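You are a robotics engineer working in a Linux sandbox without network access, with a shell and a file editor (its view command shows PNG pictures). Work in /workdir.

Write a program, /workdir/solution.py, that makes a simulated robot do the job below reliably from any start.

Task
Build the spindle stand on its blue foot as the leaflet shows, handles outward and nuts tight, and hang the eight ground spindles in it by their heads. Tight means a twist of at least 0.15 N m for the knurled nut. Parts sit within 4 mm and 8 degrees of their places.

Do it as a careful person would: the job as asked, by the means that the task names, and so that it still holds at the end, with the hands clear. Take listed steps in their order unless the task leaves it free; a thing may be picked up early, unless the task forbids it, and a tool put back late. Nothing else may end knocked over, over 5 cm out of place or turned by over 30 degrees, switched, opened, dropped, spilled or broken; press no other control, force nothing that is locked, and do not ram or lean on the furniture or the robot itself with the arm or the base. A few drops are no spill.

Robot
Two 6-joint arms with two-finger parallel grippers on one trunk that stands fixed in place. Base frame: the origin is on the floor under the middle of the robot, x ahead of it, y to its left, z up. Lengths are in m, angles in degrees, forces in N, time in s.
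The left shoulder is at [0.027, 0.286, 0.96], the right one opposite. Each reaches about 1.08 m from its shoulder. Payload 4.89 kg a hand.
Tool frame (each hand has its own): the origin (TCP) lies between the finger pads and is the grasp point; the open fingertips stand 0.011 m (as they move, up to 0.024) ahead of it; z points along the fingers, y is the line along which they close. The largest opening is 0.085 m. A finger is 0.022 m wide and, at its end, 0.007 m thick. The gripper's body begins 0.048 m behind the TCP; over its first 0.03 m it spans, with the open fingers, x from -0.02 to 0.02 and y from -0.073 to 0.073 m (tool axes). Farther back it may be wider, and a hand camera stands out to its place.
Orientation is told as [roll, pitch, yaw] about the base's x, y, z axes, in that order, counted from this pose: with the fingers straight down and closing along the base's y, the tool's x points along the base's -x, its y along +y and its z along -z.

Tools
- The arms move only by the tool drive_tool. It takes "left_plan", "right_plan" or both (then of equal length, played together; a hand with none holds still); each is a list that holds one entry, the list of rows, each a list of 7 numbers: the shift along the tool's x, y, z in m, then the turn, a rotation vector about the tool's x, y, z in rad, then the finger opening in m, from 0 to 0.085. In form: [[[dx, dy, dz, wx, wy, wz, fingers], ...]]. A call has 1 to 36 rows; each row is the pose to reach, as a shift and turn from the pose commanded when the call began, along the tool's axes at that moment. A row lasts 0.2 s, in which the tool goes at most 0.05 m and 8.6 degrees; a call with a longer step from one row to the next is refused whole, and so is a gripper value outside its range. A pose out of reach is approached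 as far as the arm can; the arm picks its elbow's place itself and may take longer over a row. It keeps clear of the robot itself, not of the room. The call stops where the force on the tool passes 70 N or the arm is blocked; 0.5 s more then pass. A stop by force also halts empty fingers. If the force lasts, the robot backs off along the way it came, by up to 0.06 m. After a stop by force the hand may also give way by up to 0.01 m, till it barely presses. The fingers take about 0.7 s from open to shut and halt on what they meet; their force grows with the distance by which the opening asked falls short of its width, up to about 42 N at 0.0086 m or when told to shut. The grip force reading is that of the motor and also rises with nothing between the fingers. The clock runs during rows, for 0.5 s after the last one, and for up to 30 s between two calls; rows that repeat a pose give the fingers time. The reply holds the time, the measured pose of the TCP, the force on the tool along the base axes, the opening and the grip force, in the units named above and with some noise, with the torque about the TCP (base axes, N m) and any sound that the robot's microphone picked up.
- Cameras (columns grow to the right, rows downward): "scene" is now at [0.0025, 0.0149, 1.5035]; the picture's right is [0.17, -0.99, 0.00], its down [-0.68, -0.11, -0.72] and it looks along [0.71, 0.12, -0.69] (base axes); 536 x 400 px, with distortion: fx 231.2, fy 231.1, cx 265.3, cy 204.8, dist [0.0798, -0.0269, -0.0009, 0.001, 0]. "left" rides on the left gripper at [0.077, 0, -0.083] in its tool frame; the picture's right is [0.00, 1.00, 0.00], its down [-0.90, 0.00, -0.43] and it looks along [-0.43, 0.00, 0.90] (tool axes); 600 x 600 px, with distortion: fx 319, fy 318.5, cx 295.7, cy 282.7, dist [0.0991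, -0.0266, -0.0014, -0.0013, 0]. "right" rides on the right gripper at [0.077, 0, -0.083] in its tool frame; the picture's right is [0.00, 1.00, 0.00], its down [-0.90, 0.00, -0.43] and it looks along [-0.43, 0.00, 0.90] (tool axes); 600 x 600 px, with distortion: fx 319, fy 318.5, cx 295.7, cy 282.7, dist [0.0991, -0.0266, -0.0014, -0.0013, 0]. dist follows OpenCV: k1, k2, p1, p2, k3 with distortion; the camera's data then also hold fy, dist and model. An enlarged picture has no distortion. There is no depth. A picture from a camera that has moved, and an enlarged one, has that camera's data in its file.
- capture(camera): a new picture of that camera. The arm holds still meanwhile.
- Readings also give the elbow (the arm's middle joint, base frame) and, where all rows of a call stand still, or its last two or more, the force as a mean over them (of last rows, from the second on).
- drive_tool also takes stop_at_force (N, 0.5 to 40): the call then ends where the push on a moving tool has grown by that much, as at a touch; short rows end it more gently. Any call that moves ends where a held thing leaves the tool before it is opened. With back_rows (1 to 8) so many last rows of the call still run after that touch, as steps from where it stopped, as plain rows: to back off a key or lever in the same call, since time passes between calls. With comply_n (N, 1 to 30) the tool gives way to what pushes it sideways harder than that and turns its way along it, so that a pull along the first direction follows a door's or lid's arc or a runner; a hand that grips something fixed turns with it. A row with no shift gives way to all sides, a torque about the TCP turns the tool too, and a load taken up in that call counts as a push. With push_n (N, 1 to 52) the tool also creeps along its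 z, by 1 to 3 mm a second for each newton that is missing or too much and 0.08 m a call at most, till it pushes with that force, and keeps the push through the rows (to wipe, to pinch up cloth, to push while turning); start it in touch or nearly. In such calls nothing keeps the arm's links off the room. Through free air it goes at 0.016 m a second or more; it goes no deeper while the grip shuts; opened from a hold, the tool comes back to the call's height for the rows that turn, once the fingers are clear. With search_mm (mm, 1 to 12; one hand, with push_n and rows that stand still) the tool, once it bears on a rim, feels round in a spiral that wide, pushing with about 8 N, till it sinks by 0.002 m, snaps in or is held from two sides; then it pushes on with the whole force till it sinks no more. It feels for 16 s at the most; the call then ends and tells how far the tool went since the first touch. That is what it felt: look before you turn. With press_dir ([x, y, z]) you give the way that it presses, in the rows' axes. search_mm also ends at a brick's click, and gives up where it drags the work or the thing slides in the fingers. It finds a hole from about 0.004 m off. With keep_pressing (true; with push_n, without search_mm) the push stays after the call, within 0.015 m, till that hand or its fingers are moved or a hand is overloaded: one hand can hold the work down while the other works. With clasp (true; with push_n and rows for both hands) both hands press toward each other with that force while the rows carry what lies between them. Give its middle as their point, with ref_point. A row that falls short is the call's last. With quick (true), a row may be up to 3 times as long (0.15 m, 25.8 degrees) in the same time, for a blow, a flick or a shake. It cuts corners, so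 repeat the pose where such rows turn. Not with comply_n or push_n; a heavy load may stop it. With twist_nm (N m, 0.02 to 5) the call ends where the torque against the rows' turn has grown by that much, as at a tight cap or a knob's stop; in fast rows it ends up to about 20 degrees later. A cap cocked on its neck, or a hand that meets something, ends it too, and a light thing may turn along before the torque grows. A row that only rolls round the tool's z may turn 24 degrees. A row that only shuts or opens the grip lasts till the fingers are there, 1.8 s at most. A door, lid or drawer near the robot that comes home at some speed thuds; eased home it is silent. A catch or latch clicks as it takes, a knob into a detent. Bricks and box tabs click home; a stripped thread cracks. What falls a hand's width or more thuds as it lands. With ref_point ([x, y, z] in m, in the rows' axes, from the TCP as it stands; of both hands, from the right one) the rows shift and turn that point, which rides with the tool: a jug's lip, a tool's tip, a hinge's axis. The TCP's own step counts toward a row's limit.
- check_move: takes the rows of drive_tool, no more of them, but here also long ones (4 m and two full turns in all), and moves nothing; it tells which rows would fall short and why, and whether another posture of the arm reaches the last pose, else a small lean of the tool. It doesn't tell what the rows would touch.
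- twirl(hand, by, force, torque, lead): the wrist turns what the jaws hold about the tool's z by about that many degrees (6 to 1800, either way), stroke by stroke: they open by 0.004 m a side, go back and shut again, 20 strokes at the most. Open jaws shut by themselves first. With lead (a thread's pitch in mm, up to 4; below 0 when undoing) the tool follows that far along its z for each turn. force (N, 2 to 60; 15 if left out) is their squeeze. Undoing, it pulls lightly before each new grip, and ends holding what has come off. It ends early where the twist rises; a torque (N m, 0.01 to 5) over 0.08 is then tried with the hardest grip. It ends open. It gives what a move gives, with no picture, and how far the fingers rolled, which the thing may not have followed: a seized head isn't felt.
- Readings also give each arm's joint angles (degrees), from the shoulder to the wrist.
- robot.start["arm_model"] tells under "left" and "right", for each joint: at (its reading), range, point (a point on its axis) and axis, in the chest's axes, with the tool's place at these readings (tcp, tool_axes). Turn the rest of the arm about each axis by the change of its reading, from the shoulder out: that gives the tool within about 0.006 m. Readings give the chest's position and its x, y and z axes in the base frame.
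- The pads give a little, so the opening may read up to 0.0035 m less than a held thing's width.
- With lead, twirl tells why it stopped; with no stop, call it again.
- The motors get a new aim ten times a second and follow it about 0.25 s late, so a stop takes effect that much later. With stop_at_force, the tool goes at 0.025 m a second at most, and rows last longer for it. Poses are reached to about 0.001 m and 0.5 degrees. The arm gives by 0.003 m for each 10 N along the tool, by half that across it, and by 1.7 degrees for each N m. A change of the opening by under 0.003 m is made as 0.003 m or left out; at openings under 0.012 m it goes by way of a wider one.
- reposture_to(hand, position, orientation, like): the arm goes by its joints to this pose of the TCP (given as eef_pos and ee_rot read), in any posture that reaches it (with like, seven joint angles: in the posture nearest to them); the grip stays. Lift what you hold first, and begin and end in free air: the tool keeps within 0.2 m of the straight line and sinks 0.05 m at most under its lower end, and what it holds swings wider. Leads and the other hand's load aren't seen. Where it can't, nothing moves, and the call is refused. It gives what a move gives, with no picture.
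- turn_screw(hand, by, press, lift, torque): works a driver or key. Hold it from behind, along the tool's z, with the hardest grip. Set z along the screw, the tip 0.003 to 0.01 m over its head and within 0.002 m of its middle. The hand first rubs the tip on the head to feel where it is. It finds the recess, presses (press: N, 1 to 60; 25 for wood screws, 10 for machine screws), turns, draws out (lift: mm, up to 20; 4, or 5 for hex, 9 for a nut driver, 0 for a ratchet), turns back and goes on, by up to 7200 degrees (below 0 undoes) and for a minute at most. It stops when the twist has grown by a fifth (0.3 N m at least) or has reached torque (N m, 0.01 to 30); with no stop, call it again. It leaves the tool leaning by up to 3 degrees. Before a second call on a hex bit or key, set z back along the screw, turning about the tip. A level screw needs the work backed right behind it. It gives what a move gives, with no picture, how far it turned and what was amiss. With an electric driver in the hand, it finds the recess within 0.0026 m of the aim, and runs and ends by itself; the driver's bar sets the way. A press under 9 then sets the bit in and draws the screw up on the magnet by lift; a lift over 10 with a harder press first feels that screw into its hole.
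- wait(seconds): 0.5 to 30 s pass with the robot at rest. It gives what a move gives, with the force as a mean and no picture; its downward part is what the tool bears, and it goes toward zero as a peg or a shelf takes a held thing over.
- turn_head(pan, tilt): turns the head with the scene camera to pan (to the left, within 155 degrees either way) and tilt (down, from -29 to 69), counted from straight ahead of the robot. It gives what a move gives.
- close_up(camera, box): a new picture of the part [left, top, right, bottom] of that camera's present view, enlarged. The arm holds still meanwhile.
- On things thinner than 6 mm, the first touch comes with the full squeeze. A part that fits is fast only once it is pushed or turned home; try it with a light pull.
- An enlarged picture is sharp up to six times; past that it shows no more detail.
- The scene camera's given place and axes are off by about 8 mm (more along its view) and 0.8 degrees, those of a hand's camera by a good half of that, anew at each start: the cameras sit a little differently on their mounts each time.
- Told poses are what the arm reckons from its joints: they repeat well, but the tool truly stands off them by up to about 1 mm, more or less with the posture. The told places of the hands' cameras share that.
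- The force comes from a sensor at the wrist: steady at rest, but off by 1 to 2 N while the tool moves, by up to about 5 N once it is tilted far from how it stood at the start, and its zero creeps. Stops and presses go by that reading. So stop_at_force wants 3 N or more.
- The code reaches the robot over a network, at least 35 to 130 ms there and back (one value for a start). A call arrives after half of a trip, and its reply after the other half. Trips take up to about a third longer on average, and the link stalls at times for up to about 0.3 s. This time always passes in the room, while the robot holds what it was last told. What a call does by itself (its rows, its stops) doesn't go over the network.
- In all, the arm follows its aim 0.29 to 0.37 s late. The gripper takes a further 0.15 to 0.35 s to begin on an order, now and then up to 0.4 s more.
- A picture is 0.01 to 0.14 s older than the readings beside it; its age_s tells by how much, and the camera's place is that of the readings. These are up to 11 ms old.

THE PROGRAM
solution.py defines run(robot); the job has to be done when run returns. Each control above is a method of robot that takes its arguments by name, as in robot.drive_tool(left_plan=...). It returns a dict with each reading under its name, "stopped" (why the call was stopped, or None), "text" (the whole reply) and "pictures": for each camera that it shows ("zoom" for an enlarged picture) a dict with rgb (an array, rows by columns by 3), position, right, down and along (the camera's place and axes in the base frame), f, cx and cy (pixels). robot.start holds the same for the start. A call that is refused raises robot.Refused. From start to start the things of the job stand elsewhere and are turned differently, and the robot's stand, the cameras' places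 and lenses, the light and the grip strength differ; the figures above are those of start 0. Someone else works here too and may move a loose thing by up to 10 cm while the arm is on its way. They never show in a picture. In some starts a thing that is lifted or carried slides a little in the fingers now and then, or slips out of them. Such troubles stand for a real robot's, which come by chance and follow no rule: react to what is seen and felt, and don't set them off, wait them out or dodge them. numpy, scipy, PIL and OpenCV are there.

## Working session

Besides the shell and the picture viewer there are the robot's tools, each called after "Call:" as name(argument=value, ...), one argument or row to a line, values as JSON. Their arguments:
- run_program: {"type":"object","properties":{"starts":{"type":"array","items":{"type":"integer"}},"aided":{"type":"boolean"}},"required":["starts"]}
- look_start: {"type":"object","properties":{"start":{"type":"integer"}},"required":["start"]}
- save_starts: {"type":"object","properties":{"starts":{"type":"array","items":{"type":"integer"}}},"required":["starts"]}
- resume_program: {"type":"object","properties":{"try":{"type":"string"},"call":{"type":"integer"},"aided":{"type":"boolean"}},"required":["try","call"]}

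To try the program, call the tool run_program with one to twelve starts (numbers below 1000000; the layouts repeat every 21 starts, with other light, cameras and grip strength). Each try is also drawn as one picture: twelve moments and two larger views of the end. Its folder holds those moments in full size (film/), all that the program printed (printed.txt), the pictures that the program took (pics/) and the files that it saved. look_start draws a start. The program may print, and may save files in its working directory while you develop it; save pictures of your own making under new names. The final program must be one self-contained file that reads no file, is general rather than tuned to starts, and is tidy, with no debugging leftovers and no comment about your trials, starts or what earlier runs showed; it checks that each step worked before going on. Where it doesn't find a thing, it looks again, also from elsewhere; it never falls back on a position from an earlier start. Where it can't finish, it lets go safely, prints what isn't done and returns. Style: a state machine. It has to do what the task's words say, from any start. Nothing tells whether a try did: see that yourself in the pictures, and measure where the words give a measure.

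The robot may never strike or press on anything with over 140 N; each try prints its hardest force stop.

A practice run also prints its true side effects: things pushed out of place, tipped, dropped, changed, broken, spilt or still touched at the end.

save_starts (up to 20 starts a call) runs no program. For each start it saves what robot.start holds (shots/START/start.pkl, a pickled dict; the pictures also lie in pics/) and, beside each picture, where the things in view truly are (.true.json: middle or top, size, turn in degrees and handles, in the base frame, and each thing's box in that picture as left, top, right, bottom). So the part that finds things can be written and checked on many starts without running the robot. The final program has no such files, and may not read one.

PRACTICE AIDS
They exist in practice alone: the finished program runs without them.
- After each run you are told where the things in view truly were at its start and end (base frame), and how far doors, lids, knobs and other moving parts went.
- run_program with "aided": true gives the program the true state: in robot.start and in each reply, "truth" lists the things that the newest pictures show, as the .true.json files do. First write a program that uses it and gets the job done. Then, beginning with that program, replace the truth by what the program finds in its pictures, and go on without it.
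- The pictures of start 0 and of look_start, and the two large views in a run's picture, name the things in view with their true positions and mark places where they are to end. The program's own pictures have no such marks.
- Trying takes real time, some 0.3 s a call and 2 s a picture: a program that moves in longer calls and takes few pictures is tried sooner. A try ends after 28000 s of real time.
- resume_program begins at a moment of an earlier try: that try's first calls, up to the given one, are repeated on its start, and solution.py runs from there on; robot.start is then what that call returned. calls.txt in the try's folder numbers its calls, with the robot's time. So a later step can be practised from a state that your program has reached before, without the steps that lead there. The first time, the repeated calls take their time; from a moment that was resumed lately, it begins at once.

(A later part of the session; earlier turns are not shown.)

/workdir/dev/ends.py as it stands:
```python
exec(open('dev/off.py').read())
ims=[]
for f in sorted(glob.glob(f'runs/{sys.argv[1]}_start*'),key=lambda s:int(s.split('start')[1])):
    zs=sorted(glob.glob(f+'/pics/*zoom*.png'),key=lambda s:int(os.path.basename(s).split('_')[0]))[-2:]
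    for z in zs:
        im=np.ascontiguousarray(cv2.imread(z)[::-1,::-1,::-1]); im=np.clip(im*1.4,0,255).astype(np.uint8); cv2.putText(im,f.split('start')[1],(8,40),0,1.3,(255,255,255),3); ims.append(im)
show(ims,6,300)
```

View /workdir/pics/m.png

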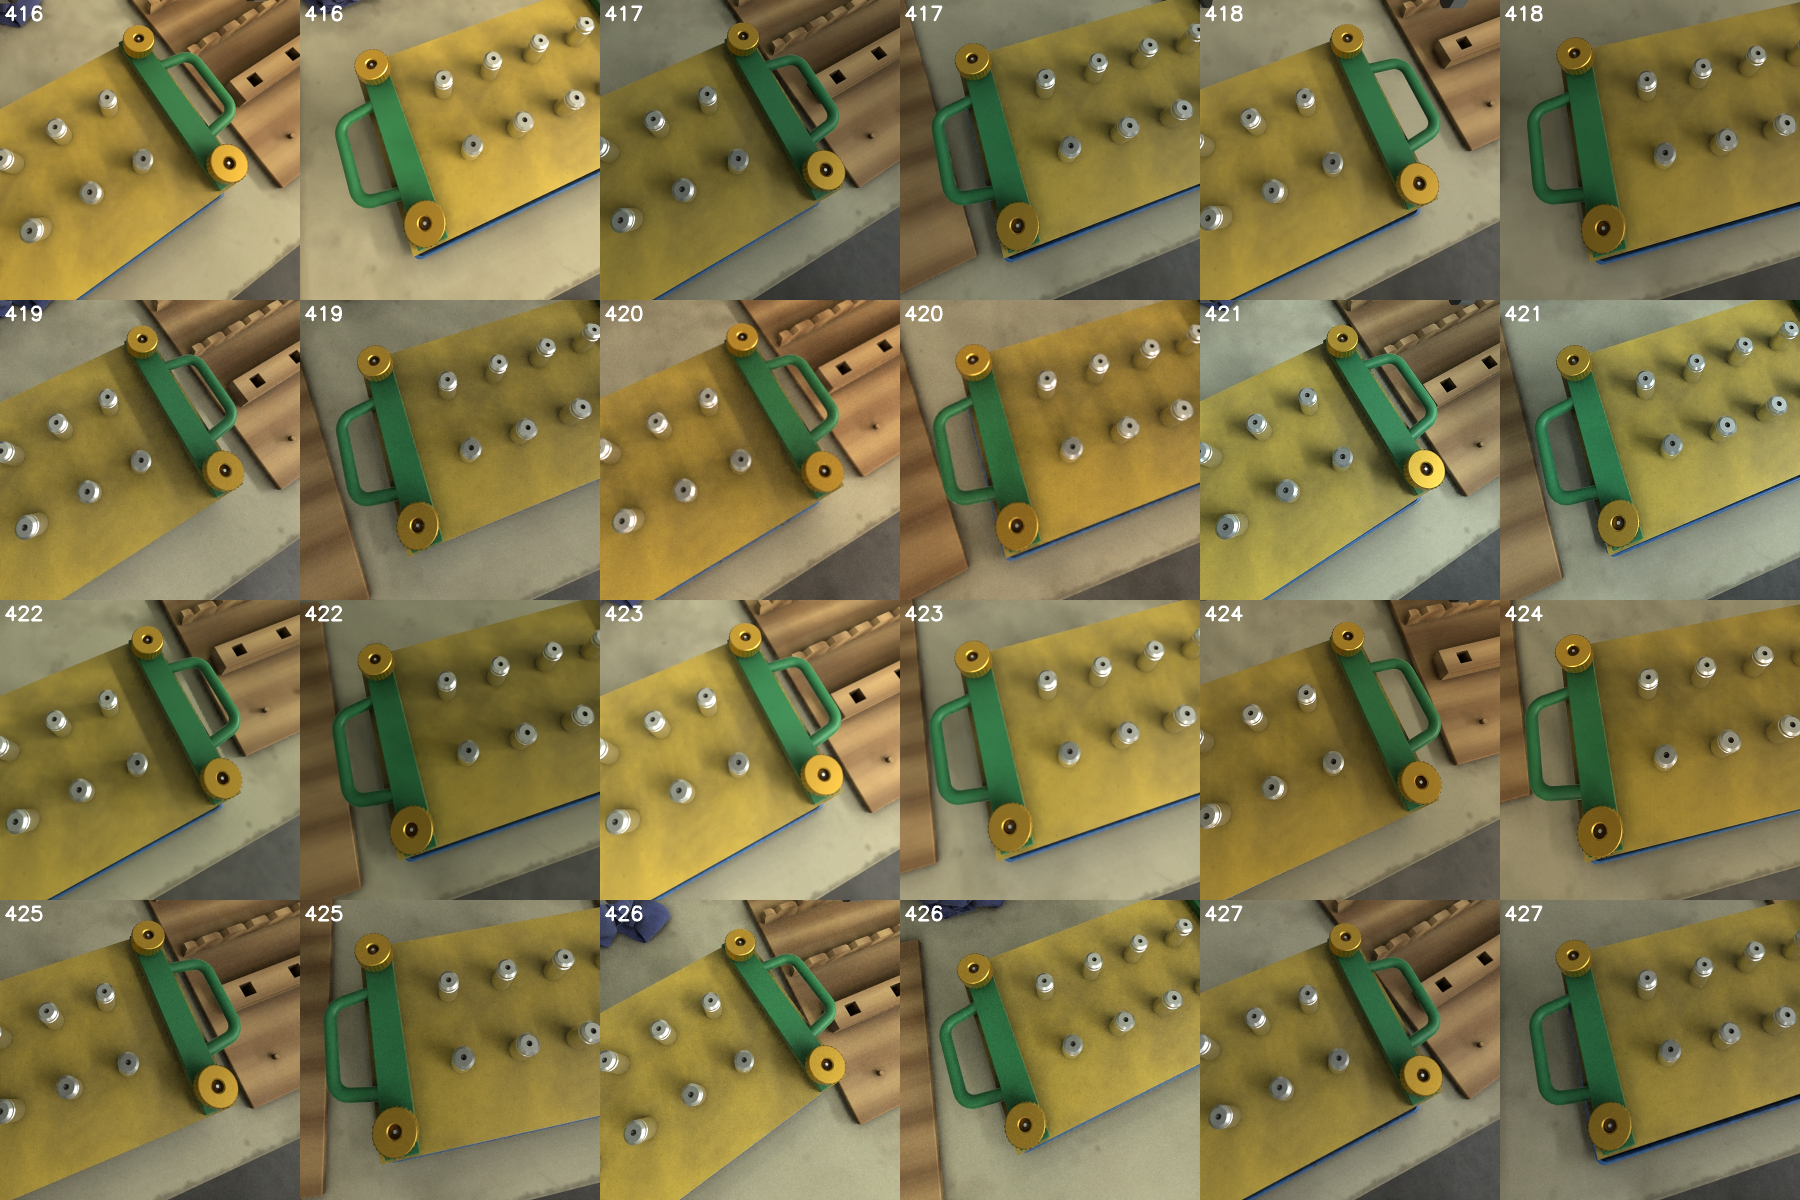

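```bash
cd /workdir && cmp final_055.py solution.py && echo "solution.py is the clean file" && ls -d runs/*start42[89] runs/*start43[0-9] 2>/dev/null; ls runs | tail -3
```

```text
solution.py is the clean file
055_start425
055_start426
055_start427
```

Call:
run_program(
  starts=[428,429,430,431,432,433,434,435,436,437,438,439],
)

```text
start 428: the program ran to its end; ended at 2103 s after 905 calls; force stops 0; side effects: none; picture: runs/056_start428/film.png
truly, at the start (base frame, m): stand foot middle [0.832, 0.227, 0.757], turned -160.0 degrees; hole plate middle [0.9, 0.572, 0.775], turned -86.0 degrees; lifting handle middle [0.716, 0.672, 0.754], turned 88.0 degrees; lifting handle middle [0.75, 0.491, 0.754], turned -86.0 degrees; stand leg middle [0.765, 0.01, 0.83], turned -90.0 degrees; stand leg middle [0.765, -0.05, 0.83], turned -90.0 degrees; stand leg middle [0.765, -0.11, 0.83], turned -90.0 degrees; stand leg middle [0.765, -0.17, 0.83], turned -90.0 degrees; ground spindle middle [0.885, 0.032, 0.772], turned -90.0 degrees; ground spindle middle [0.885, 0.0, 0.772], turned -90.0 degrees; ground spindle middle [0.885, -0.032, 0.772], turned -90.0 degrees; ground spindle middle [0.885, -0.064, 0.772], turned -90.0 degrees; ground spindle middle [0.885, -0.096, 0.772], turned -90.0 degrees; ground spindle middle [0.885, -0.128, 0.772], turned -90.0 degrees; ground spindle middle [0.885, -0.16, 0.772], turned -90.0 degrees; ground spindle middle [0.885, -0.192, 0.772], turned -90.0 degrees
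truly, at the end (base frame, m): stand foot middle [0.748, 0.243, 0.757], turned -90.0 degrees; hole plate middle [0.748, 0.243, 0.877], turned -90.0 degrees; lifting handle middle [0.748, 0.132, 0.884], turned -90.0 degrees; lifting handle middle [0.748, 0.354, 0.884], turned 90.0 degrees; stand leg middle [0.798, 0.338, 0.824], turned 0.0 degrees; stand leg middle [0.798, 0.148, 0.824], turned -1.0 degrees; stand leg middle [0.698, 0.338, 0.824], turned -1.0 degrees; stand leg middle [0.698, 0.148, 0.824], turned -92.0 degrees; ground spindle middle [0.77, 0.298, 0.836], turned 7.0 degrees; ground spindle middle [0.77, 0.262, 0.836], turned -1.0 degrees; ground spindle middle [0.77, 0.225, 0.836], turned 4.0 degrees; ground spindle middle [0.77, 0.189, 0.836], turned 0.0 degrees; ground spindle middle [0.726, 0.298, 0.836], turned 2.0 degrees; ground spindle middle [0.725, 0.261, 0.836], turned 0.0 degrees; ground spindle middle [0.725, 0.225, 0.836], turned 0.0 degrees; ground spindle middle [0.725, 0.19, 0.836], turned 151.0 degrees
PASS_SPINDLE: the right arm was stopped: stopped in row 8 (right hand): the held thing left the tool; the commanded pose is now the measured one
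PICK_UP_SPINDLE: the spindle has left the hand

start 429: the program ran to its end; ended at 2100 s after 914 calls; force stops 0; side effects: none; picture: runs/056_start429/film.png
truly, at the start (base frame, m): stand foot middle [0.744, 0.143, 0.757], turned 6.0 degrees; hole plate middle [0.85, 0.442, 0.775], turned -86.0 degrees; lifting handle middle [0.699, 0.466, 0.754], turned 76.0 degrees; lifting handle middle [0.7, 0.361, 0.754], turned -86.0 degrees; stand leg middle [0.727, -0.079, 0.83], turned -82.0 degrees; stand leg middle [0.735, -0.138, 0.83], turned -82.0 degrees; stand leg middle [0.744, -0.197, 0.83], turned -82.0 degrees; stand leg middle [0.752, -0.257, 0.83], turned -82.0 degrees; ground spindle middle [0.843, -0.04, 0.772], turned -82.0 degrees; ground spindle middle [0.847, -0.071, 0.772], turned -82.0 degrees; ground spindle middle [0.852, -0.103, 0.772], turned -82.0 degrees; ground spindle middle [0.856, -0.135, 0.772], turned -82.0 degrees; ground spindle middle [0.861, -0.166, 0.772], turned -82.0 degrees; ground spindle middle [0.865, -0.198, 0.772], turned -82.0 degrees; ground spindle middle [0.87, -0.23, 0.772], turned -82.0 degrees; ground spindle middle [0.874, -0.261, 0.772], turned -82.0 degrees
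truly, at the end (base frame, m): stand foot middle [0.737, 0.134, 0.757], turned 90.0 degrees; hole plate middle [0.737, 0.134, 0.877], turned -90.0 degrees; lifting handle middle [0.737, 0.023, 0.884], turned -91.0 degrees; lifting handle middle [0.738, 0.245, 0.884], turned 89.0 degrees; stand leg middle [0.788, 0.229, 0.824], turned -2.0 degrees; stand leg middle [0.786, 0.039, 0.824], turned -2.0 degrees; stand leg middle [0.688, 0.229, 0.824], turned 0.0 degrees; stand leg middle [0.686, 0.04, 0.824], turned -92.0 degrees; ground spindle middle [0.76, 0.187, 0.836], turned 4.0 degrees; ground spindle middle [0.759, 0.152, 0.836], turned -10.0 degrees; ground spindle middle [0.759, 0.116, 0.836], turned 3.0 degrees; ground spindle middle [0.76, 0.079, 0.836], turned 3.0 degrees; ground spindle middle [0.716, 0.188, 0.836], turned 1.0 degrees; ground spindle middle [0.715, 0.151, 0.836], turned 1.0 degrees; ground spindle middle [0.715, 0.116, 0.836], turned 3.0 degrees; ground spindle middle [0.716, 0.08, 0.836], turned -2.0 degrees
PLACE_FOOT: the foot did not get all the way: stopped in row 13 (left hand): the held thing left the tool; the commanded pose is now the measured one

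start 430: the program ran to its end; ended at 1899 s after 794 calls; force stops 0; side effects: none; picture: runs/056_start430/film.png
truly, at the start (base frame, m): stand foot middle [0.755, 0.131, 0.757], turned -87.0 degrees; hole plate middle [0.824, 0.461, 0.775], turned -88.0 degrees; lifting handle middle [0.614, 0.505, 0.754], turned 143.0 degrees; lifting handle middle [0.671, 0.351, 0.754], turned -82.0 degrees; stand leg middle [0.663, -0.093, 0.83], turned -93.0 degrees; stand leg middle [0.659, -0.153, 0.83], turned -93.0 degrees; stand leg middle [0.656, -0.213, 0.83], turned -93.0 degrees; stand leg middle [0.653, -0.273, 0.83], turned -93.0 degrees; ground spindle middle [0.784, -0.077, 0.772], turned -93.0 degrees; ground spindle middle [0.782, -0.109, 0.772], turned -93.0 degrees; ground spindle middle [0.78, -0.141, 0.772], turned -93.0 degrees; ground spindle middle [0.779, -0.173, 0.772], turned -93.0 degrees; ground spindle middle [0.777, -0.205, 0.772], turned -93.0 degrees; ground spindle middle [0.775, -0.237, 0.772], turned -93.0 degrees; ground spindle middle [0.774, -0.269, 0.772], turned -93.0 degrees; ground spindle middle [0.772, -0.301, 0.772], turned -93.0 degrees
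truly, at the end (base frame, m): stand foot middle [0.655, 0.136, 0.757], turned -82.0 degrees; hole plate middle [0.655, 0.136, 0.877], turned -81.0 degrees; lifting handle middle [0.638, 0.245, 0.884], turned 99.0 degrees; lifting handle middle [0.672, 0.026, 0.884], turned -81.0 degrees; stand leg middle [0.69, 0.237, 0.824], turned 7.0 degrees; stand leg middle [0.592, 0.222, 0.824], turned 8.0 degrees; stand leg middle [0.619, 0.034, 0.824], turned -83.0 degrees; ground spindle middle [0.669, 0.193, 0.836], turned 12.0 degrees; ground spindle middle [0.674, 0.157, 0.836], turned 2.0 degrees; ground spindle middle [0.68, 0.122, 0.836], turned 21.0 degrees; ground spindle middle [0.685, 0.086, 0.836], turned 5.0 degrees; ground spindle middle [0.625, 0.186, 0.836], turned 5.0 degrees; ground spindle middle [0.631, 0.151, 0.836], turned 1.0 degrees; ground spindle middle [0.636, 0.115, 0.836], turned 3.0 degrees; ground spindle middle [0.642, 0.079, 0.836], turned 6.0 degrees; knurled nut middle [0.69, 0.237, 0.897], turned -65.0 degrees

start 431: the program ran to its end; ended at 2033 s after 892 calls; force stops 0; side effects: none; picture: runs/056_start431/film.png
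truly, at the start (base frame, m): stand foot middle [0.83, 0.255, 0.757], turned -22.0 degrees; hole plate middle [0.891, 0.575, 0.775], turned -93.0 degrees; lifting handle middle [0.728, 0.707, 0.754], turned 10.0 degrees; lifting handle middle [0.736, 0.557, 0.754], turned -33.0 degrees; stand leg middle [0.765, 0.06, 0.83], turned -90.0 degrees; stand leg middle [0.765, 0.0, 0.83], turned -90.0 degrees; stand leg middle [0.765, -0.06, 0.83], turned -90.0 degrees; stand leg middle [0.765, -0.12, 0.83], turned -90.0 degrees; ground spindle middle [0.885, 0.082, 0.772], turned -90.0 degrees; ground spindle middle [0.885, 0.05, 0.772], turned -90.0 degrees; ground spindle middle [0.885, 0.018, 0.772], turned -90.0 degrees; ground spindle middle [0.885, -0.014, 0.772], turned -90.0 degrees; ground spindle middle [0.885, -0.046, 0.772], turned -90.0 degrees; ground spindle middle [0.885, -0.078, 0.772], turned -90.0 degrees; ground spindle middle [0.885, -0.11, 0.772], turned -90.0 degrees; ground spindle middle [0.885, -0.142, 0.772], turned -90.0 degrees
truly, at the end (base frame, m): stand foot middle [0.769, 0.276, 0.757], turned -90.0 degrees; hole plate middle [0.769, 0.275, 0.877], turned -90.0 degrees; lifting handle middle [0.769, 0.165, 0.884], turned -90.0 degrees; lifting handle middle [0.769, 0.386, 0.884], turned 91.0 degrees; stand leg middle [0.819, 0.371, 0.824], turned -1.0 degrees; stand leg middle [0.719, 0.371, 0.824], turned 0.0 degrees; stand leg middle [0.719, 0.181, 0.824], turned -91.0 degrees; ground spindle middle [0.792, 0.33, 0.836], turned 10.0 degrees; ground spindle middle [0.792, 0.294, 0.836], turned 6.0 degrees; ground spindle middle [0.792, 0.258, 0.836], turned 121.0 degrees; ground spindle middle [0.792, 0.222, 0.836], turned 8.0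 degrees; ground spindle middle [0.748, 0.329, 0.836], turned 7.0 degrees; ground spindle middle [0.748, 0.292, 0.836], turned 3.0 degrees; ground spindle middle [0.748, 0.257, 0.836], turned 4.0 degrees; ground spindle middle [0.748, 0.221, 0.836], turned 4.0 degrees; knurled nut middle [0.819, 0.371, 0.897], turned 154.0 degrees
FETCH_NUT: the nut has left the hand
FETCH_SPINDLE: the spindle has left the hand

start 432: the program ran to its end; ended at 2038 s after 1077 calls; force stops 0; side effects: none; picture: runs/056_start432/film.png
truly, at the start (base frame, m): stand foot middle [0.711, 0.136, 0.757], turned 14.0 degrees; hole plate middle [0.804, 0.453, 0.775], turned -86.0 degrees; lifting handle middle [0.594, 0.546, 0.754], turned 14.0 degrees; lifting handle middle [0.658, 0.401, 0.754], turned 136.0 degrees; stand leg middle [0.651, -0.092, 0.83], turned -80.0 degrees; stand leg middle [0.661, -0.151, 0.83], turned -80.0 degrees; stand leg middle [0.671, -0.21, 0.83], turned -80.0 degrees; stand leg middle [0.681, -0.269, 0.83], turned -80.0 degrees; ground spindle middle [0.766, -0.05, 0.772], turned -80.0 degrees; ground spindle middle [0.771, -0.081, 0.772], turned -80.0 degrees; ground spindle middle [0.777, -0.113, 0.772], turned -80.0 degrees; ground spindle middle [0.782, -0.145, 0.772], turned -80.0 degrees; ground spindle middle [0.787, -0.176, 0.772], turned -80.0 degrees; ground spindle middle [0.793, -0.208, 0.772], turned -80.0 degrees; ground spindle middle [0.798, -0.239, 0.772], turned -80.0 degrees; ground spindle middle [0.803, -0.271, 0.772], turned -80.0 degrees
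truly, at the end (base frame, m): stand foot middle [0.692, 0.141, 0.757], turned 89.0 degrees; hole plate middle [0.804, 0.45, 0.775], turned -85.0 degrees; lifting handle middle [0.592, 0.547, 0.754], turned 14.0 degrees; lifting handle middle [0.656, 0.402, 0.754], turned 137.0 degrees; stand leg middle [0.743, 0.235, 0.824], turned -1.0 degrees; stand leg middle [0.741, 0.045, 0.824], turned -1.0 degrees; stand leg middle [0.643, 0.237, 0.824], turned -1.0 degrees; stand leg middle [0.64, 0.046, 0.824], turned -91.0 degrees; ground spindle middle [0.766, -0.05, 0.772], turned -80.0 degrees; ground spindle middle [0.771, -0.081, 0.772], turned -80.0 degrees; ground spindle middle [0.777, -0.113, 0.772], turned -80.0 degrees; ground spindle middle [0.782, -0.144, 0.772], turned -80.0 degrees; ground spindle middle [0.787, -0.176, 0.772], turned -80.0 degrees; ground spindle middle [0.793, -0.207, 0.772], turned -80.0 degrees; ground spindle middle [0.798, -0.239, 0.772], turned -80.0 degrees; ground spindle middle [0.803, -0.271, 0.772], turned -80.0 degrees
FETCH_PLATE: the plate would not come to lie as it should
FETCH_PLATE: the plate would not come to lie as it should
FETCH_PLATE: the plate would not come to lie as it should
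FETCH_PLATE: the plate would not come to lie as it should
FETCH_PLATE: the plate would not come to lie as it should
FETCH_PLATE: the plate would not come to lie as it should
FETCH_PLATE: the plate would not come to lie as it should
FETCH_PLATE: the plate would not come to lie as it should
Not done: 1 x plate, 2 x handle, 4 x nut, 8 x spindle

start 433: the program ran to its end; ended at 2038 s after 892 calls; force stops 0; side effects: none; picture: runs/056_start433/film.png
truly, at the start (base frame, m): stand foot middle [0.838, 0.186, 0.757], turned -176.0 degrees; hole plate middle [0.926, 0.584, 0.775], turned -92.0 degrees; lifting handle middle [0.694, 0.574, 0.754], turned 166.0 degrees; lifting handle middle [0.807, 0.477, 0.754], turned 10.0 degrees; stand leg middle [0.765, 0.01, 0.83], turned -90.0 degrees; stand leg middle [0.765, -0.05, 0.83], turned -90.0 degrees; stand leg middle [0.765, -0.11, 0.83], turned -90.0 degrees; stand leg middle [0.765, -0.17, 0.83], turned -90.0 degrees; ground spindle middle [0.885, 0.032, 0.772], turned -90.0 degrees; ground spindle middle [0.885, 0.0, 0.772], turned -90.0 degrees; ground spindle middle [0.885, -0.032, 0.772], turned -90.0 degrees; ground spindle middle [0.885, -0.064, 0.772], turned -90.0 degrees; ground spindle middle [0.885, -0.096, 0.772], turned -90.0 degrees; ground spindle middle [0.885, -0.128, 0.772], turned -90.0 degrees; ground spindle middle [0.885, -0.16, 0.772], turned -90.0 degrees; ground spindle middle [0.885, -0.192, 0.772], turned -90.0 degrees
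truly, at the end (base frame, m): stand foot middle [0.758, 0.255, 0.757], turned -90.0 degrees; hole plate middle [0.758, 0.254, 0.877], turned -90.0 degrees; lifting handle middle [0.758, 0.144, 0.884], turned -90.0 degrees; lifting handle middle [0.757, 0.365, 0.884], turned 90.0 degrees; stand leg middle [0.807, 0.349, 0.824], turned -1.0 degrees; stand leg middle [0.707, 0.35, 0.824], turned -1.0 degrees; stand leg middle [0.708, 0.159, 0.824], turned -90.0 degrees; ground spindle middle [0.779, 0.308, 0.836], turned 9.0 degrees; ground spindle middle [0.78, 0.272, 0.836], turned 12.0 degrees; ground spindle middle [0.78, 0.236, 0.836], turned 9.0 degrees; ground spindle middle [0.78, 0.201, 0.836], turned 7.0 degrees; ground spindle middle [0.736, 0.309, 0.836], turned 12.0 degrees; ground spindle middle [0.735, 0.272, 0.836], turned 10.0 degrees; ground spindle middle [0.736, 0.236, 0.836], turned 8.0 degrees; ground spindle middle [0.736, 0.199, 0.836], turned 7.0 degrees; knurled nut middle [0.807, 0.349, 0.897], turned 125.0 degrees
PLACE_FOOT: the foot did not get all the way: stopped in row 36 (left hand): the held thing left the tool; the commanded pose is now the measured one

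start 434: the program ran to its end; ended at 1873 s after 828 calls; force stops 0; side effects: none; picture: runs/056_start434/film.png
truly, at the start (base frame, m): stand foot middle [0.743, 0.229, 0.757], turned -84.0 degrees; hole plate middle [0.9, 0.576, 0.775], turned -85.0 degrees; lifting handle middle [0.723, 0.653, 0.754], turned 51.0 degrees; lifting handle middle [0.811, 0.493, 0.754], turned 172.0 degrees; stand leg middle [0.708, 0.023, 0.83], turned -96.0 degrees; stand leg middle [0.702, -0.037, 0.83], turned -96.0 degrees; stand leg middle [0.696, -0.097, 0.83], turned -96.0 degrees; stand leg middle [0.69, -0.156, 0.83], turned -96.0 degrees; ground spindle middle [0.829, 0.032, 0.772], turned -96.0 degrees; ground spindle middle [0.826, 0.001, 0.772], turned -96.0 degrees; ground spindle middle [0.823, -0.031, 0.772], turned -96.0 degrees; ground spindle middle [0.82, -0.063, 0.772], turned -96.0 degrees; ground spindle middle [0.816, -0.095, 0.772], turned -96.0 degrees; ground spindle middle [0.813, -0.127, 0.772], turned -96.0 degrees; ground spindle middle [0.81, -0.159, 0.772], turned -96.0 degrees; ground spindle middle [0.807, -0.19, 0.772], turned -96.0 degrees
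truly, at the end (base frame, m): stand foot middle [0.75, 0.243, 0.757], turned -90.0 degrees; hole plate middle [0.75, 0.242, 0.877], turned -90.0 degrees; lifting handle middle [0.75, 0.353, 0.884], turned 90.0 degrees; lifting handle middle [0.75, 0.132, 0.884], turned -90.0 degrees; stand leg middle [0.801, 0.338, 0.824], turned -1.0 degrees; stand leg middle [0.701, 0.338, 0.824], turned 0.0 degrees; stand leg middle [0.7, 0.148, 0.824], turned -92.0 degrees; ground spindle middle [0.773, 0.297, 0.836], turned -12.0 degrees; ground spindle middle [0.773, 0.26, 0.836], turned 5.0 degrees; ground spindle middle [0.773, 0.224, 0.836], turned 5.0 degrees; ground spindle middle [0.772, 0.188, 0.836], turned 2.0 degrees; ground spindle middle [0.729, 0.297, 0.836], turned 4.0 degrees; ground spindle middle [0.728, 0.261, 0.836], turned 3.0 degrees; ground spindle middle [0.728, 0.224, 0.836], turned 3.0 degrees; ground spindle middle [0.729, 0.188, 0.836], turned -9.0 degrees; knurled nut middle [0.801, 0.338, 0.897], turned -117.0 degrees
TURN_NUT: the right arm was stopped: stopped in row 24 (right hand): the held thing left the tool; the commanded pose is now the measured one

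start 435: the program ran to its end; ended at 1943 s after 810 calls; force stops 0; side effects: none; picture: runs/056_start435/film.png
truly, at the start (base frame, m): stand foot middle [0.715, 0.264, 0.757], turned 109.0 degrees; hole plate middle [0.886, 0.594, 0.775], turned -86.0 degrees; lifting handle middle [0.735, 0.697, 0.754], turned -59.0 degrees; lifting handle middle [0.719, 0.509, 0.754], turned 169.0 degrees; stand leg middle [0.726, 0.047, 0.83], turned -92.0 degrees; stand leg middle [0.724, -0.013, 0.83], turned -92.0 degrees; stand leg middle [0.722, -0.073, 0.83], turned -92.0 degrees; stand leg middle [0.72, -0.133, 0.83], turned -92.0 degrees; ground spindle middle [0.847, 0.065, 0.772], turned -92.0 degrees; ground spindle middle [0.845, 0.033, 0.772], turned -92.0 degrees; ground spindle middle [0.844, 0.001, 0.772], turned -92.0 degrees; ground spindle middle [0.843, -0.031, 0.772], turned -92.0 degrees; ground spindle middle [0.842, -0.063, 0.772], turned -92.0 degrees; ground spindle middle [0.841, -0.095, 0.772], turned -92.0 degrees; ground spindle middle [0.84, -0.127, 0.772], turned -92.0 degrees; ground spindle middle [0.839, -0.159, 0.772], turned -92.0 degrees
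truly, at the end (base frame, m): stand foot middle [0.754, 0.269, 0.757], turned 89.0 degrees; hole plate middle [0.755, 0.269, 0.877], turned -91.0 degrees; lifting handle middle [0.753, 0.158, 0.884], turned -91.0 degrees; lifting handle middle [0.756, 0.38, 0.884], turned 90.0 degrees; stand leg middle [0.806, 0.363, 0.824], turned -2.0 degrees; stand leg middle [0.803, 0.173, 0.824], turned -2.0 degrees; stand leg middle [0.706, 0.365, 0.824], turned -3.0 degrees; stand leg middle [0.703, 0.174, 0.824], turned -92.0 degrees; ground spindle middle [0.777, 0.322, 0.836], turned 3.0 degrees; ground spindle middle [0.776, 0.287, 0.836], turned 2.0 degrees; ground spindle middle [0.777, 0.25, 0.836], turned 6.0 degrees; ground spindle middle [0.776, 0.214, 0.836], turned 1.0 degrees; ground spindle middle [0.734, 0.323, 0.836], turned 9.0 degrees; ground spindle middle [0.733, 0.286, 0.836], turned 1.0 degrees; ground spindle middle [0.733, 0.251, 0.836], turned 6.0 degrees; ground spindle middle [0.732, 0.214, 0.836], turned 0.0 degrees

start 436: the program ran to its end; ended at 2407 s after 1082 calls; force stops 0; side effects: none; picture: runs/056_start436/film.png
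truly, at the start (base frame, m): stand foot middle [0.816, 0.163, 0.757], turned -87.0 degrees; hole plate middle [0.905, 0.515, 0.775], turned -79.0 degrees; lifting handle middle [0.751, 0.615, 0.754], turned 132.0 degrees; lifting handle middle [0.814, 0.407, 0.754], turned -154.0 degrees; stand leg middle [0.788, -0.038, 0.83], turned -96.0 degrees; stand leg middle [0.783, -0.098, 0.83], turned -96.0 degrees; stand leg middle [0.777, -0.158, 0.83], turned -96.0 degrees; stand leg middle [0.771, -0.217, 0.83], turned -96.0 degrees; ground spindle middle [0.91, -0.028, 0.772], turned -96.0 degrees; ground spindle middle [0.907, -0.06, 0.772], turned -96.0 degrees; ground spindle middle [0.904, -0.092, 0.772], turned -96.0 degrees; ground spindle middle [0.901, -0.124, 0.772], turned -96.0 degrees; ground spindle middle [0.897, -0.156, 0.772], turned -96.0 degrees; ground spindle middle [0.894, -0.188, 0.772], turned -96.0 degrees; ground spindle middle [0.891, -0.219, 0.772], turned -96.0 degrees; ground spindle middle [0.888, -0.251, 0.772], turned -96.0 degrees
truly, at the end (base frame, m): stand foot middle [0.741, 0.179, 0.757], turned -90.0 degrees; hole plate middle [0.74, 0.179, 0.877], turned -90.0 degrees; lifting handle middle [0.741, 0.069, 0.884], turned -90.0 degrees; lifting handle middle [0.74, 0.29, 0.884], turned 90.0 degrees; stand leg middle [0.791, 0.274, 0.824], turned 0.0 degrees; stand leg middle [0.691, 0.273, 0.824], turned -1.0 degrees; stand leg middle [0.691, 0.083, 0.824], turned 178.0 degrees; ground spindle middle [0.763, 0.233, 0.836], turned 11.0 degrees; ground spindle middle [0.762, 0.197, 0.836], turned 10.0 degrees; ground spindle middle [0.763, 0.162, 0.836], turned 12.0 degrees; ground spindle middle [0.763, 0.125, 0.836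], turned 10.0 degrees; ground spindle middle [0.719, 0.233, 0.836], turned -5.0 degrees; ground spindle middle [0.719, 0.197, 0.836], turned 5.0 degrees; ground spindle middle [0.718, 0.162, 0.836], turned -1.0 degrees; ground spindle middle [0.718, 0.125, 0.836], turned -1.0 degrees; knurled nut middle [0.791, 0.274, 0.897], turned 11.0 degrees
SEAT_LEG: the left arm was stopped: stopped in row 14 (left hand): the held thing left the tool; the commanded pose is now the measured one
PICK_UP_LEG: the leg has left the hand

start 437: the program ran to its end; ended at 2116 s after 898 calls; force stops 0; side effects: none; picture: runs/056_start437/film.png
truly, at the start (base frame, m): stand foot middle [0.69, 0.083, 0.757], turned 167.0 degrees; hole plate middle [0.803, 0.461, 0.775], turned -98.0 degrees; lifting handle middle [0.674, 0.535, 0.754], turned 171.0 degrees; lifting handle middle [0.654, 0.344, 0.754], turned 166.0 degrees; stand leg middle [0.676, -0.099, 0.83], turned -88.0 degrees; stand leg middle [0.678, -0.159, 0.83], turned -88.0 degrees; stand leg middle [0.681, -0.219, 0.83], turned -88.0 degrees; stand leg middle [0.683, -0.279, 0.83], turned -88.0 degrees; ground spindle middle [0.795, -0.072, 0.772], turned -88.0 degrees; ground spindle middle [0.796, -0.104, 0.772], turned -88.0 degrees; ground spindle middle [0.797, -0.136, 0.772], turned -88.0 degrees; ground spindle middle [0.799, -0.168, 0.772], turned -88.0 degrees; ground spindle middle [0.8, -0.2, 0.772], turned -88.0 degrees; ground spindle middle [0.801, -0.232, 0.772], turned -88.0 degrees; ground spindle middle [0.803, -0.264, 0.772], turned -88.0 degrees; ground spindle middle [0.804, -0.296, 0.772], turned -88.0 degrees
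truly, at the end (base frame, m): stand foot middle [0.682, 0.119, 0.757], turned 90.0 degrees; hole plate middle [0.682, 0.119, 0.877], turned -90.0 degrees; lifting handle middle [0.683, 0.23, 0.884], turned 90.0 degrees; lifting handle middle [0.682, 0.009, 0.884], turned -91.0 degrees; stand leg middle [0.733, 0.214, 0.824], turned -2.0 degrees; stand leg middle [0.731, 0.024, 0.824], turned -2.0 degrees; stand leg middle [0.633, 0.214, 0.824], turned -2.0 degrees; stand leg middle [0.631, 0.025, 0.824], turned -92.0 degrees; ground spindle middle [0.705, 0.174, 0.836], turned 2.0 degrees; ground spindle middle [0.704, 0.137, 0.836], turned 6.0 degrees; ground spindle middle [0.704, 0.101, 0.836], turned 0.0 degrees; ground spindle middle [0.705, 0.065, 0.836], turned 7.0 degrees; ground spindle middle [0.66, 0.174, 0.836], turned 0.0 degrees; ground spindle middle [0.661, 0.137, 0.836], turned 3.0 degrees; ground spindle middle [0.661, 0.102, 0.836], turned 4.0 degrees; ground spindle middle [0.661, 0.065, 0.836], turned -10.0 degrees
TURN_NUT: the nut has left the hand
HANG_SPINDLE: the left arm was stopped: stopped in row 4 (left hand): the held thing left the tool; the commanded pose is now the measured one

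start 438: the program ran to its end; ended at 1920 s after 792 calls; force stops 0; side effects: none; picture: runs/056_start438/film.png
truly, at the start (base frame, m): stand foot middle [0.848, 0.126, 0.757], turned 87.0 degrees; hole plate middle [0.884, 0.431, 0.775], turned -86.0 degrees; lifting handle middle [0.76, 0.561, 0.754], turned 3.0 degrees; lifting handle middle [0.764, 0.416, 0.754], turned 129.0 degrees; stand leg middle [0.761, -0.078, 0.83], turned -87.0 degrees; stand leg middle [0.764, -0.138, 0.83], turned -87.0 degrees; stand leg middle [0.767, -0.198, 0.83], turned -87.0 degrees; stand leg middle [0.77, -0.258, 0.83], turned -87.0 degrees; ground spindle middle [0.88, -0.05, 0.772], turned -87.0 degrees; ground spindle middle [0.882, -0.082, 0.772], turned -87.0 degrees; ground spindle middle [0.883, -0.114, 0.772], turned -87.0 degrees; ground spindle middle [0.885, -0.146, 0.772], turned -87.0 degrees; ground spindle middle [0.886, -0.178, 0.772], turned -87.0 degrees; ground spindle middle [0.888, -0.21, 0.772], turned -87.0 degrees; ground spindle middle [0.889, -0.242, 0.772], turned -87.0 degrees; ground spindle middle [0.89, -0.274, 0.772], turned -87.0 degrees
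truly, at the end (base frame, m): stand foot middle [0.748, 0.129, 0.757], turned 90.0 degrees; hole plate middle [0.748, 0.129, 0.877], turned -90.0 degrees; lifting handle middle [0.747, 0.239, 0.884], turned 90.0 degrees; lifting handle middle [0.749, 0.018, 0.884], turned -90.0 degrees; stand leg middle [0.797, 0.224, 0.824], turned -1.0 degrees; stand leg middle [0.798, 0.034, 0.824], turned -1.0 degrees; stand leg middle [0.697, 0.224, 0.824], turned -1.0 degrees; stand leg middle [0.698, 0.034, 0.824], turned -91.0 degrees; ground spindle middle [0.77, 0.184, 0.836], turned 0.0 degrees; ground spindle middle [0.77, 0.148, 0.836], turned 1.0 degrees; ground spindle middle [0.77, 0.111, 0.836], turned -5.0 degrees; ground spindle middle [0.77, 0.076, 0.836], turned -1.0 degrees; ground spindle middle [0.725, 0.182, 0.836], turned -6.0 degrees; ground spindle middle [0.727, 0.146, 0.836], turned -8.0 degrees; ground spindle middle [0.727, 0.111, 0.836], turned -1.0 degrees; ground spindle middle [0.727, 0.075, 0.836], turned -4.0 degrees

start 439: the program ran to its end; ended at 2050 s after 881 calls; force stops 0; side effects: none; picture: runs/056_start439/film.png
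truly, at the start (base frame, m): stand foot middle [0.83, 0.175, 0.757], turned 9.0 degrees; hole plate middle [0.964, 0.551, 0.775], turned -86.0 degrees; lifting handle middle [0.803, 0.599, 0.754], turned -81.0 degrees; lifting handle middle [0.867, 0.447, 0.754], turned 5.0 degrees; stand leg middle [0.793, -0.048, 0.83], turned -90.0 degrees; stand leg middle [0.793, -0.108, 0.83], turned -90.0 degrees; stand leg middle [0.792, -0.168, 0.83], turned -90.0 degrees; stand leg middle [0.792, -0.228, 0.83], turned -90.0 degrees; ground spindle middle [0.913, -0.026, 0.772], turned -90.0 degrees; ground spindle middle [0.913, -0.058, 0.772], turned -90.0 degrees; ground spindle middle [0.913, -0.09, 0.772], turned -90.0 degrees; ground spindle middle [0.913, -0.122, 0.772], turned -90.0 degrees; ground spindle middle [0.912, -0.154, 0.772], turned -90.0 degrees; ground spindle middle [0.912, -0.186, 0.772], turned -90.0 degrees; ground spindle middle [0.912, -0.218, 0.772], turned -90.0 degrees; ground spindle middle [0.912, -0.25, 0.772], turned -90.0 degrees
truly, at the end (base frame, m): stand foot middle [0.74, 0.188, 0.757], turned 90.0 degrees; hole plate middle [0.739, 0.189, 0.877], turned -90.0 degrees; lifting handle middle [0.739, 0.299, 0.884], turned 90.0 degrees; lifting handle middle [0.74, 0.078, 0.884], turned -90.0 degrees; stand leg middle [0.789, 0.283, 0.824], turned -1.0 degrees; stand leg middle [0.69, 0.283, 0.824], turned -1.0 degrees; stand leg middle [0.69, 0.094, 0.824], turned -90.0 degrees; ground spindle middle [0.761, 0.242, 0.836], turned 0.0 degrees; ground spindle middle [0.762, 0.207, 0.836], turned 11.0 degrees; ground spindle middle [0.762, 0.171, 0.836], turned 0.0 degrees; ground spindle middle [0.762, 0.135, 0.836], turned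 0.0 degrees; ground spindle middle [0.718, 0.243, 0.836], turned 0.0 degrees; ground spindle middle [0.718, 0.207, 0.836], turned 10.0 degrees; ground spindle middle [0.718, 0.17, 0.836], turned 1.0 degrees; ground spindle middle [0.718, 0.135, 0.836], turned 8.0 degrees; knurled nut middle [0.789, 0.283, 0.897], turned 78.0 degrees
TURN_NUT: the nut is no longer where it was
```

```bash
cd /workdir && cat src/64_plate.py && python3 dev/ends.py 056 && cp pics/m.png pics/ends056.png
```

```text
# ---------------------------------------------------------------- step 3: the plate

PLATE_CORNERS = box_corners(0.108, 0.064, -PLATE_THICKNESS, 0.0)
PLATE_POINTS = np.array(list(product(np.linspace(-0.105, 0.105, 7), (-0.06, 0.0, 0.06), (-0.003,))))
PINCH_PLAY, TIPPING = 0.007, 0.052


def find_plate(bench):
    """Look for the plate, first where it is laid out, and measure it from several sides."""
    arm = bench.left
    for place in ([-0.33, 0.12, 0], [-0.05, 0.05, 0], [-0.3, -0.1, 0]):
        for wide in bench.views(arm, bench.stand(place), 0.4):
            views, patches = [wide], [patch_of(wide, is_yellow, 25)]
            if patches[0] is None:
                continue
            near = wide.at_height(np.argwhere(patches[0]).mean(0)[::-1], bench.top + 0.04)
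            for view in bench.views(arm, near, 0.3, FROM_THE_FRONT[::-1]):
                views, patches = views + [view], patches + [patch_of(view, is_yellow, 25)]
                guess = fit_patches(views, patches, PLATE_CORNERS) if len(views) > 2 else None
                plate, share = best_fit(views, plate_shape, [guess], leeway(0.002, 0.002, 0.003, 1.5, 1, 1))
                if share > 0.5:
                    return plate
    raise Setback("the plate was not found")


def pinch(slant, bite, roll, play=0.0):
    """The hand's pose astride an edge, in a frame on the edge's lower side with y into the plate; and its opening."""
    forward, upward = about(X, -slant) @ Y, about(X, -slant) @ Z
    opening = (PLATE_THICKNESS - bite * forward[2]) / forward[1] + play
    place = (bite - fingertip_lead(opening)) * forward + (opening / 2 - min(play, 0.0015)) * upward
    return Pose(place, tool_axes(90, 90 - slant, roll)), opening


def over_studs(bench, held):
    """The pose of the plate over the studs, turned so that the left hand can hold it there; or None."""
    overs = [bench.stand @ Pose((STUD_TIP + PLATE_THICKNESS + 0.008) * Z, about(Z, turn)) for turn in (0, 180)]
    for over in sorted(overs, key=lambda over: norm((over @ held.inverse()).p - bench.left.base)):
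        hands = [(over @ held.inverse()).shifted(-down * Z) for down in (0.0, 0.04)]
        if bench.allows(bench.left, *hands) and room(hands, 0.03, bench.tall_things()).min() > 0.003:
            return over
    return None


def loose_handles(bench, view, near):
    """Boxes round the handles that a picture shows near a place."""
    boxes = []
    for _ in HANDLE_ENDS:
        handle = handle_in(bench, view, near, 0.25)
        if handle is not None:
            view.hide(handle(1.1 * HANDLE_CORNERS))
            boxes += [(handle @ Pose([x, y, -0.005]), (a + 0.004, b + 0.004, 0.006)) for x, y, a, b in HANDLE_BOXES]
    return boxes


def plate_pinch(bench, plate, handles):
    """The plainest pinch for which there is room: its edge in the plate's frame, and its slant, bite and roll."""
    arm, choices = bench.left, []
    edges = [Pose(about(Z, turn) @ [aside, -half, -PLATE_THICKNESS], about(Z, turn))
             for turn, half in ((0, 0.064), (90, 0.108), (180, 0.064), (270, 0.108))
             for aside in (0.0, 0.03, -0.03, 0.05, -0.05, 0.068, -0.068) if abs(aside) + half < 0.14]
    for edge, slant, bite, roll in product(edges, range(0, 56, 5), (0.018, 0.013), (90, -90)):
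        hold, opening = pinch(slant, bite, roll, PINCH_PLAY)
        grasp = plate @ edge @ hold
        wanted = np.interp((plate @ edge).p[2] - bench.top, [0.04, 0.1], [45, 0])
        cost = abs(90 - angle_between(grasp.R[:, 2], -Z) - wanted) / 25 + 25 * norm(edge.p) - 150 * bite + 0.2 * (roll < 0)
        if grasp.R[2, 2] < 0.05 and not arm.failed_at(grasp):
            on_handle = room([grasp], opening, handles)[0] == 0
            choices.append((cost + 3 * on_handle, grasp, opening, edge, (slant, bite, roll)))
    things = bench.all_things(arm)
    for cost, grasp, opening, edge, (slant, bite, roll) in sorted(choices, key=lambda choice: choice[0]):
        way_in = [grasp.shifted(-back * grasp.R[:, 2]) for back in (0.0, 0.02, 0.05)]
        tipped, held = tipping(plate, edge, slant, bite, roll)
        if (room([*way_in, tipped[-1]], opening, things).min() > 0.001 and bench.allows(arm, grasp, way_in[-1], tipped[-1])
                and over_studs(bench, held) is not None):
            note("pinch", edge.p, slant, bite, roll, grasp.R[:, 2])
            return edge, (slant, bite, roll)
    return None, None


def tipping(plate, edge, slant, bite, roll):
    """The hand's way as the pinched edge rises and the plate tips into the fingers; and the plate's pose in the hand."""
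    across = -2 * (edge.p @ edge.R[:, 1]) - 0.009
    turns = [about(X, -np.degrees(TIPPING / across) * slant / 45 * t) for t in np.arange(1, 11) / 10]
    way = [plate @ edge @ Pose(across * (Y - turn @ Y), turn) @ pinch(slant * (1 - t), bite, roll)[0]
           for turn, t in zip(turns, np.arange(1, 11) / 10)]
    return way, (edge @ pinch(0, bite, roll)[0]).inverse()


def fetch_plate(bench, plate):
    """Pinch an edge of the plate from a slant and tip it up into the fingers; returns its pose in the hand, or None."""
    arm = bench.left
    if bench.rails is None and plate.tilt < 2 and abs(plate.p[2] - PLATE_THICKNESS - RAIL_HEIGHT - bench.top) < 0.003:
        bench.rails = Pose(plate.p, about(Z, wrap(plate.yaw + 90, 180) - 90))
    edge, how = plate_pinch(bench, plate, loose_handles(bench, arm.look(), plate.p))
    if edge is None:
        return None
    hold, opening = pinch(*how, PINCH_PLAY)
    before, near = (hold @ Pose([0, 0, -back]) for back in (0.047, 0.017))
    bench.go(arm, plate @ edge @ before, opening)
    seen, share = close_fit(arm.look(), plate_shape, plate, leeway(0.001, 0.001, 0.001, yaw=0.5))
    note("plate close", (seen.p - plate.p) * 1e3, share)
    if share < 0.4:
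        raise Setback("the plate is no longer where it was")
    met = arm.play([seen @ edge @ near.shifted(-0.003 * Z), seen @ edge @ hold], stop_at_force=7)
    if met or arm.grip(0) < PLATE_THICKNESS - 0.002:
        note("met", (arm.pose.p - (seen @ edge @ hold).p) * 1e3, arm.width, arm.force)
        arm.failed_grasps.append(seen @ edge @ hold)
        arm.opening = opening
        arm.move(seen @ edge @ before, step=0.01)
        raise Setback("the fingers could not take hold")
    way, held = tipping(seen, edge, *how)
    arm.play(way)
    note("tipped", arm.width, arm.force, arm.reading("wrist_torque"))
    arm.last_grasp = arm.pose
    arm.load = held(PLATE_POINTS)
    raised = way[-1].turned(swing((way[-1] @ held).R[:, 2], Z) * (seen.tilt < 25)).shifted(0.02 * Z)
    arm.move(raised if bench.allows(arm, raised) else way[-1].shifted(0.03 * Z), step=0.004)
    note("lifted", arm.width, arm.force, arm.reading("wrist_torque"))
    check_hold(arm, PLATE_THICKNESS, "plate")
    return held


def hold_by_holes(bench, plate):
    """A hold with a corner of each fingertip over one of two middle holes, its opening, and its place on the rails."""
    arm, things = bench.left, bench.all_things(bench.left)
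    rails = bench.rails or Pose(bench.stand([-0.33, 0.12, 0]), bench.stand.R)
    rails = Pose(at_height(rails.p, bench.top + RAIL_HEIGHT + PLATE_THICKNESS), rails.R)
    for lean, pair, head in product((45, 35), ([1, 5], [2, 6], [1, 2], [5, 6]), (90, -90)):
        across = HOLES[pair[0]] - HOLES[pair[1]]
        axes, opening = tool_axes(heading(across) + head, lean, 180), norm(across) - 0.0075
        hold = Pose(HOLES[pair].mean(0) - axes @ [-0.011, 0, fingertip_lead(opening)], axes)
        way = [(plate @ hold).shifted(up * Z) for up in (0.0, 0.03, 0.06)]
        if arm.failed_at(way[0]) or room(way, opening, things).min() < 0.002 or not bench.allows(arm, *way[::2]):
            continue
        for turn in sorted((0, 180, 15, -15, 165, 195), key=lambda turn: abs(wrap(rails.yaw + turn - plate.yaw)) // 90):
            place = rails @ Pose(np.zeros(3), about(Z, turn)) @ hold
            if bench.allows(arm, place, place.shifted(0.04 * Z)):
                note("by holes", lean, pair, head, turn)
                return hold, opening, place
    raise Setback("there is no way to take hold of the plate")


def move_plate(bench, plate):
    """Lift a plate that lies too low to be pinched by two of its holes, and lay it on its rails."""
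    arm = bench.left
    hold, opening, place = hold_by_holes(bench, plate)
    bench.go(arm, (plate @ hold).shifted(0.02 * Z), opening)
    seen, share = close_fit(arm.look(), plate_shape, plate, leeway(0.001, 0.001, yaw=0.5))
    note("plate close", (seen.p - plate.p) * 1e3, share, arm.width)
    if share < 0.4:
        raise Setback("the plate is no longer where it was")
    arm.failed_grasps.append(seen @ hold)
    arm.settle(seen @ hold.shifted(0.002 * Z), within=0.0003, askew=0.3, along=seen.R[:, 2])
    arm.press(-seen.R[:, 2], 15, rows=8)
    note("pressed", arm.width, (arm.pose.p - (seen @ hold).p) * 1e3, arm.force)
    arm.opening = 0
    arm.press(-seen.R[:, 2], 15, rows=8)
    note("pressed", arm.width, (arm.pose.p - (seen @ hold).p) * 1e3, arm.force)
    arm.last_grasp, arm.load = arm.pose, hold.inverse()(PLATE_POINTS)
    arm.shift(0.03 * Z, step=0.003)
    note("lifted", arm.width, arm.force)
    check_hold(arm, opening - 0.0015, "plate")
    arm.failed_grasps.pop()
    set_down(bench, arm, place.shifted(-0.004 * Z))


def seat_plate(bench, held):
    """Lower the plate over the four studs, guided by the right camera."""
    arm, eye = bench.left, bench.right
    middle = bench.stand(PLATE_TOP * Z)
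    views = [bench.view(eye, middle, 0.3, lean=20, turn=turn) for turn in (-10, 35)]
    stand, share = follow(views, foot_with(bench.legs_in), bench.stand, 0.006, 1, leeway(0.002, 0.002, 0.001, yaw=1))
    note("stand by right", stand.p, stand.yaw, share)
    if share < 0.5:
        raise Setback("the stand is no longer where it was")
    over = over_studs(bench, held)
    if over is None:
        raise Setback("the hand cannot bring the plate over the studs")
    over = stand @ bench.stand.inverse() @ over
    bench.go(arm, over @ held.inverse())
    for allowed in (0.001, 0.001, 0.001, 0.0013, 0.0013, 0.0016, 0.0016):
        check_hold(arm, PLATE_THICKNESS, "plate")
        view = eye.look()
        plate = scan([view], plate_shape, arm.pose @ held, 0.012, 4, 0.005)
        plate, share = follow([view], plate_shape, plate, 0, 0, leeway(0.002, 0.002, 0.003, 2, 2, 2))
        held = arm.pose.inverse() @ plate
        miss = max(norm(level(plate(corner) - over(corner))) for corner in CORNERS)
        note("plate in hand", (plate.p - over.p) * 1e3, plate.yaw - over.yaw, plate.tilt, share, miss)
        if miss > allowed or plate.tilt > 700 * allowed:
            arm.settle(over @ held.inverse(), held.p, within=0.0004, askew=0.3)
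            continue
        arm.shift(-0.041 * Z, step=0.005, stop_at_force=8)
        note("lowered", ((arm.pose @ held).p - stand.p) * 1e3, arm.force, arm.reading("wrist_torque"))
        if (arm.pose @ held).p[2] < stand.p[2] + STUD_TIP - 0.008:
            break
        arm.move(over @ held.inverse(), step=0.01)
    else:
        raise Setback("the plate would not go over the studs")
    arm.grip(0.03)
    # Tipping the fingers down as they draw back keeps the wrist from the end of its range.
    ahead = arm.pose.R[:, 2]
    arm.move(arm.pose.shifted(-0.05 * ahead).turned(np.radians(12) * np.cross(ahead, -Z)), step=0.0125)
    place = stand @ Pose(PLATE_TOP * Z)
    plate, share = follow([eye.look()], plate_shape, place, 0, 0, leeway(0.002, 0.002, 0.003, 2, 2, 2))
    note("plate seated", (plate.p - place.p) * 1e3, plate.tilt, share)
    if share < 0.45 or norm(plate.p - place.p) > 0.004 or plate.tilt > 2:
        raise Setback("the plate does not lie on the legs")
```

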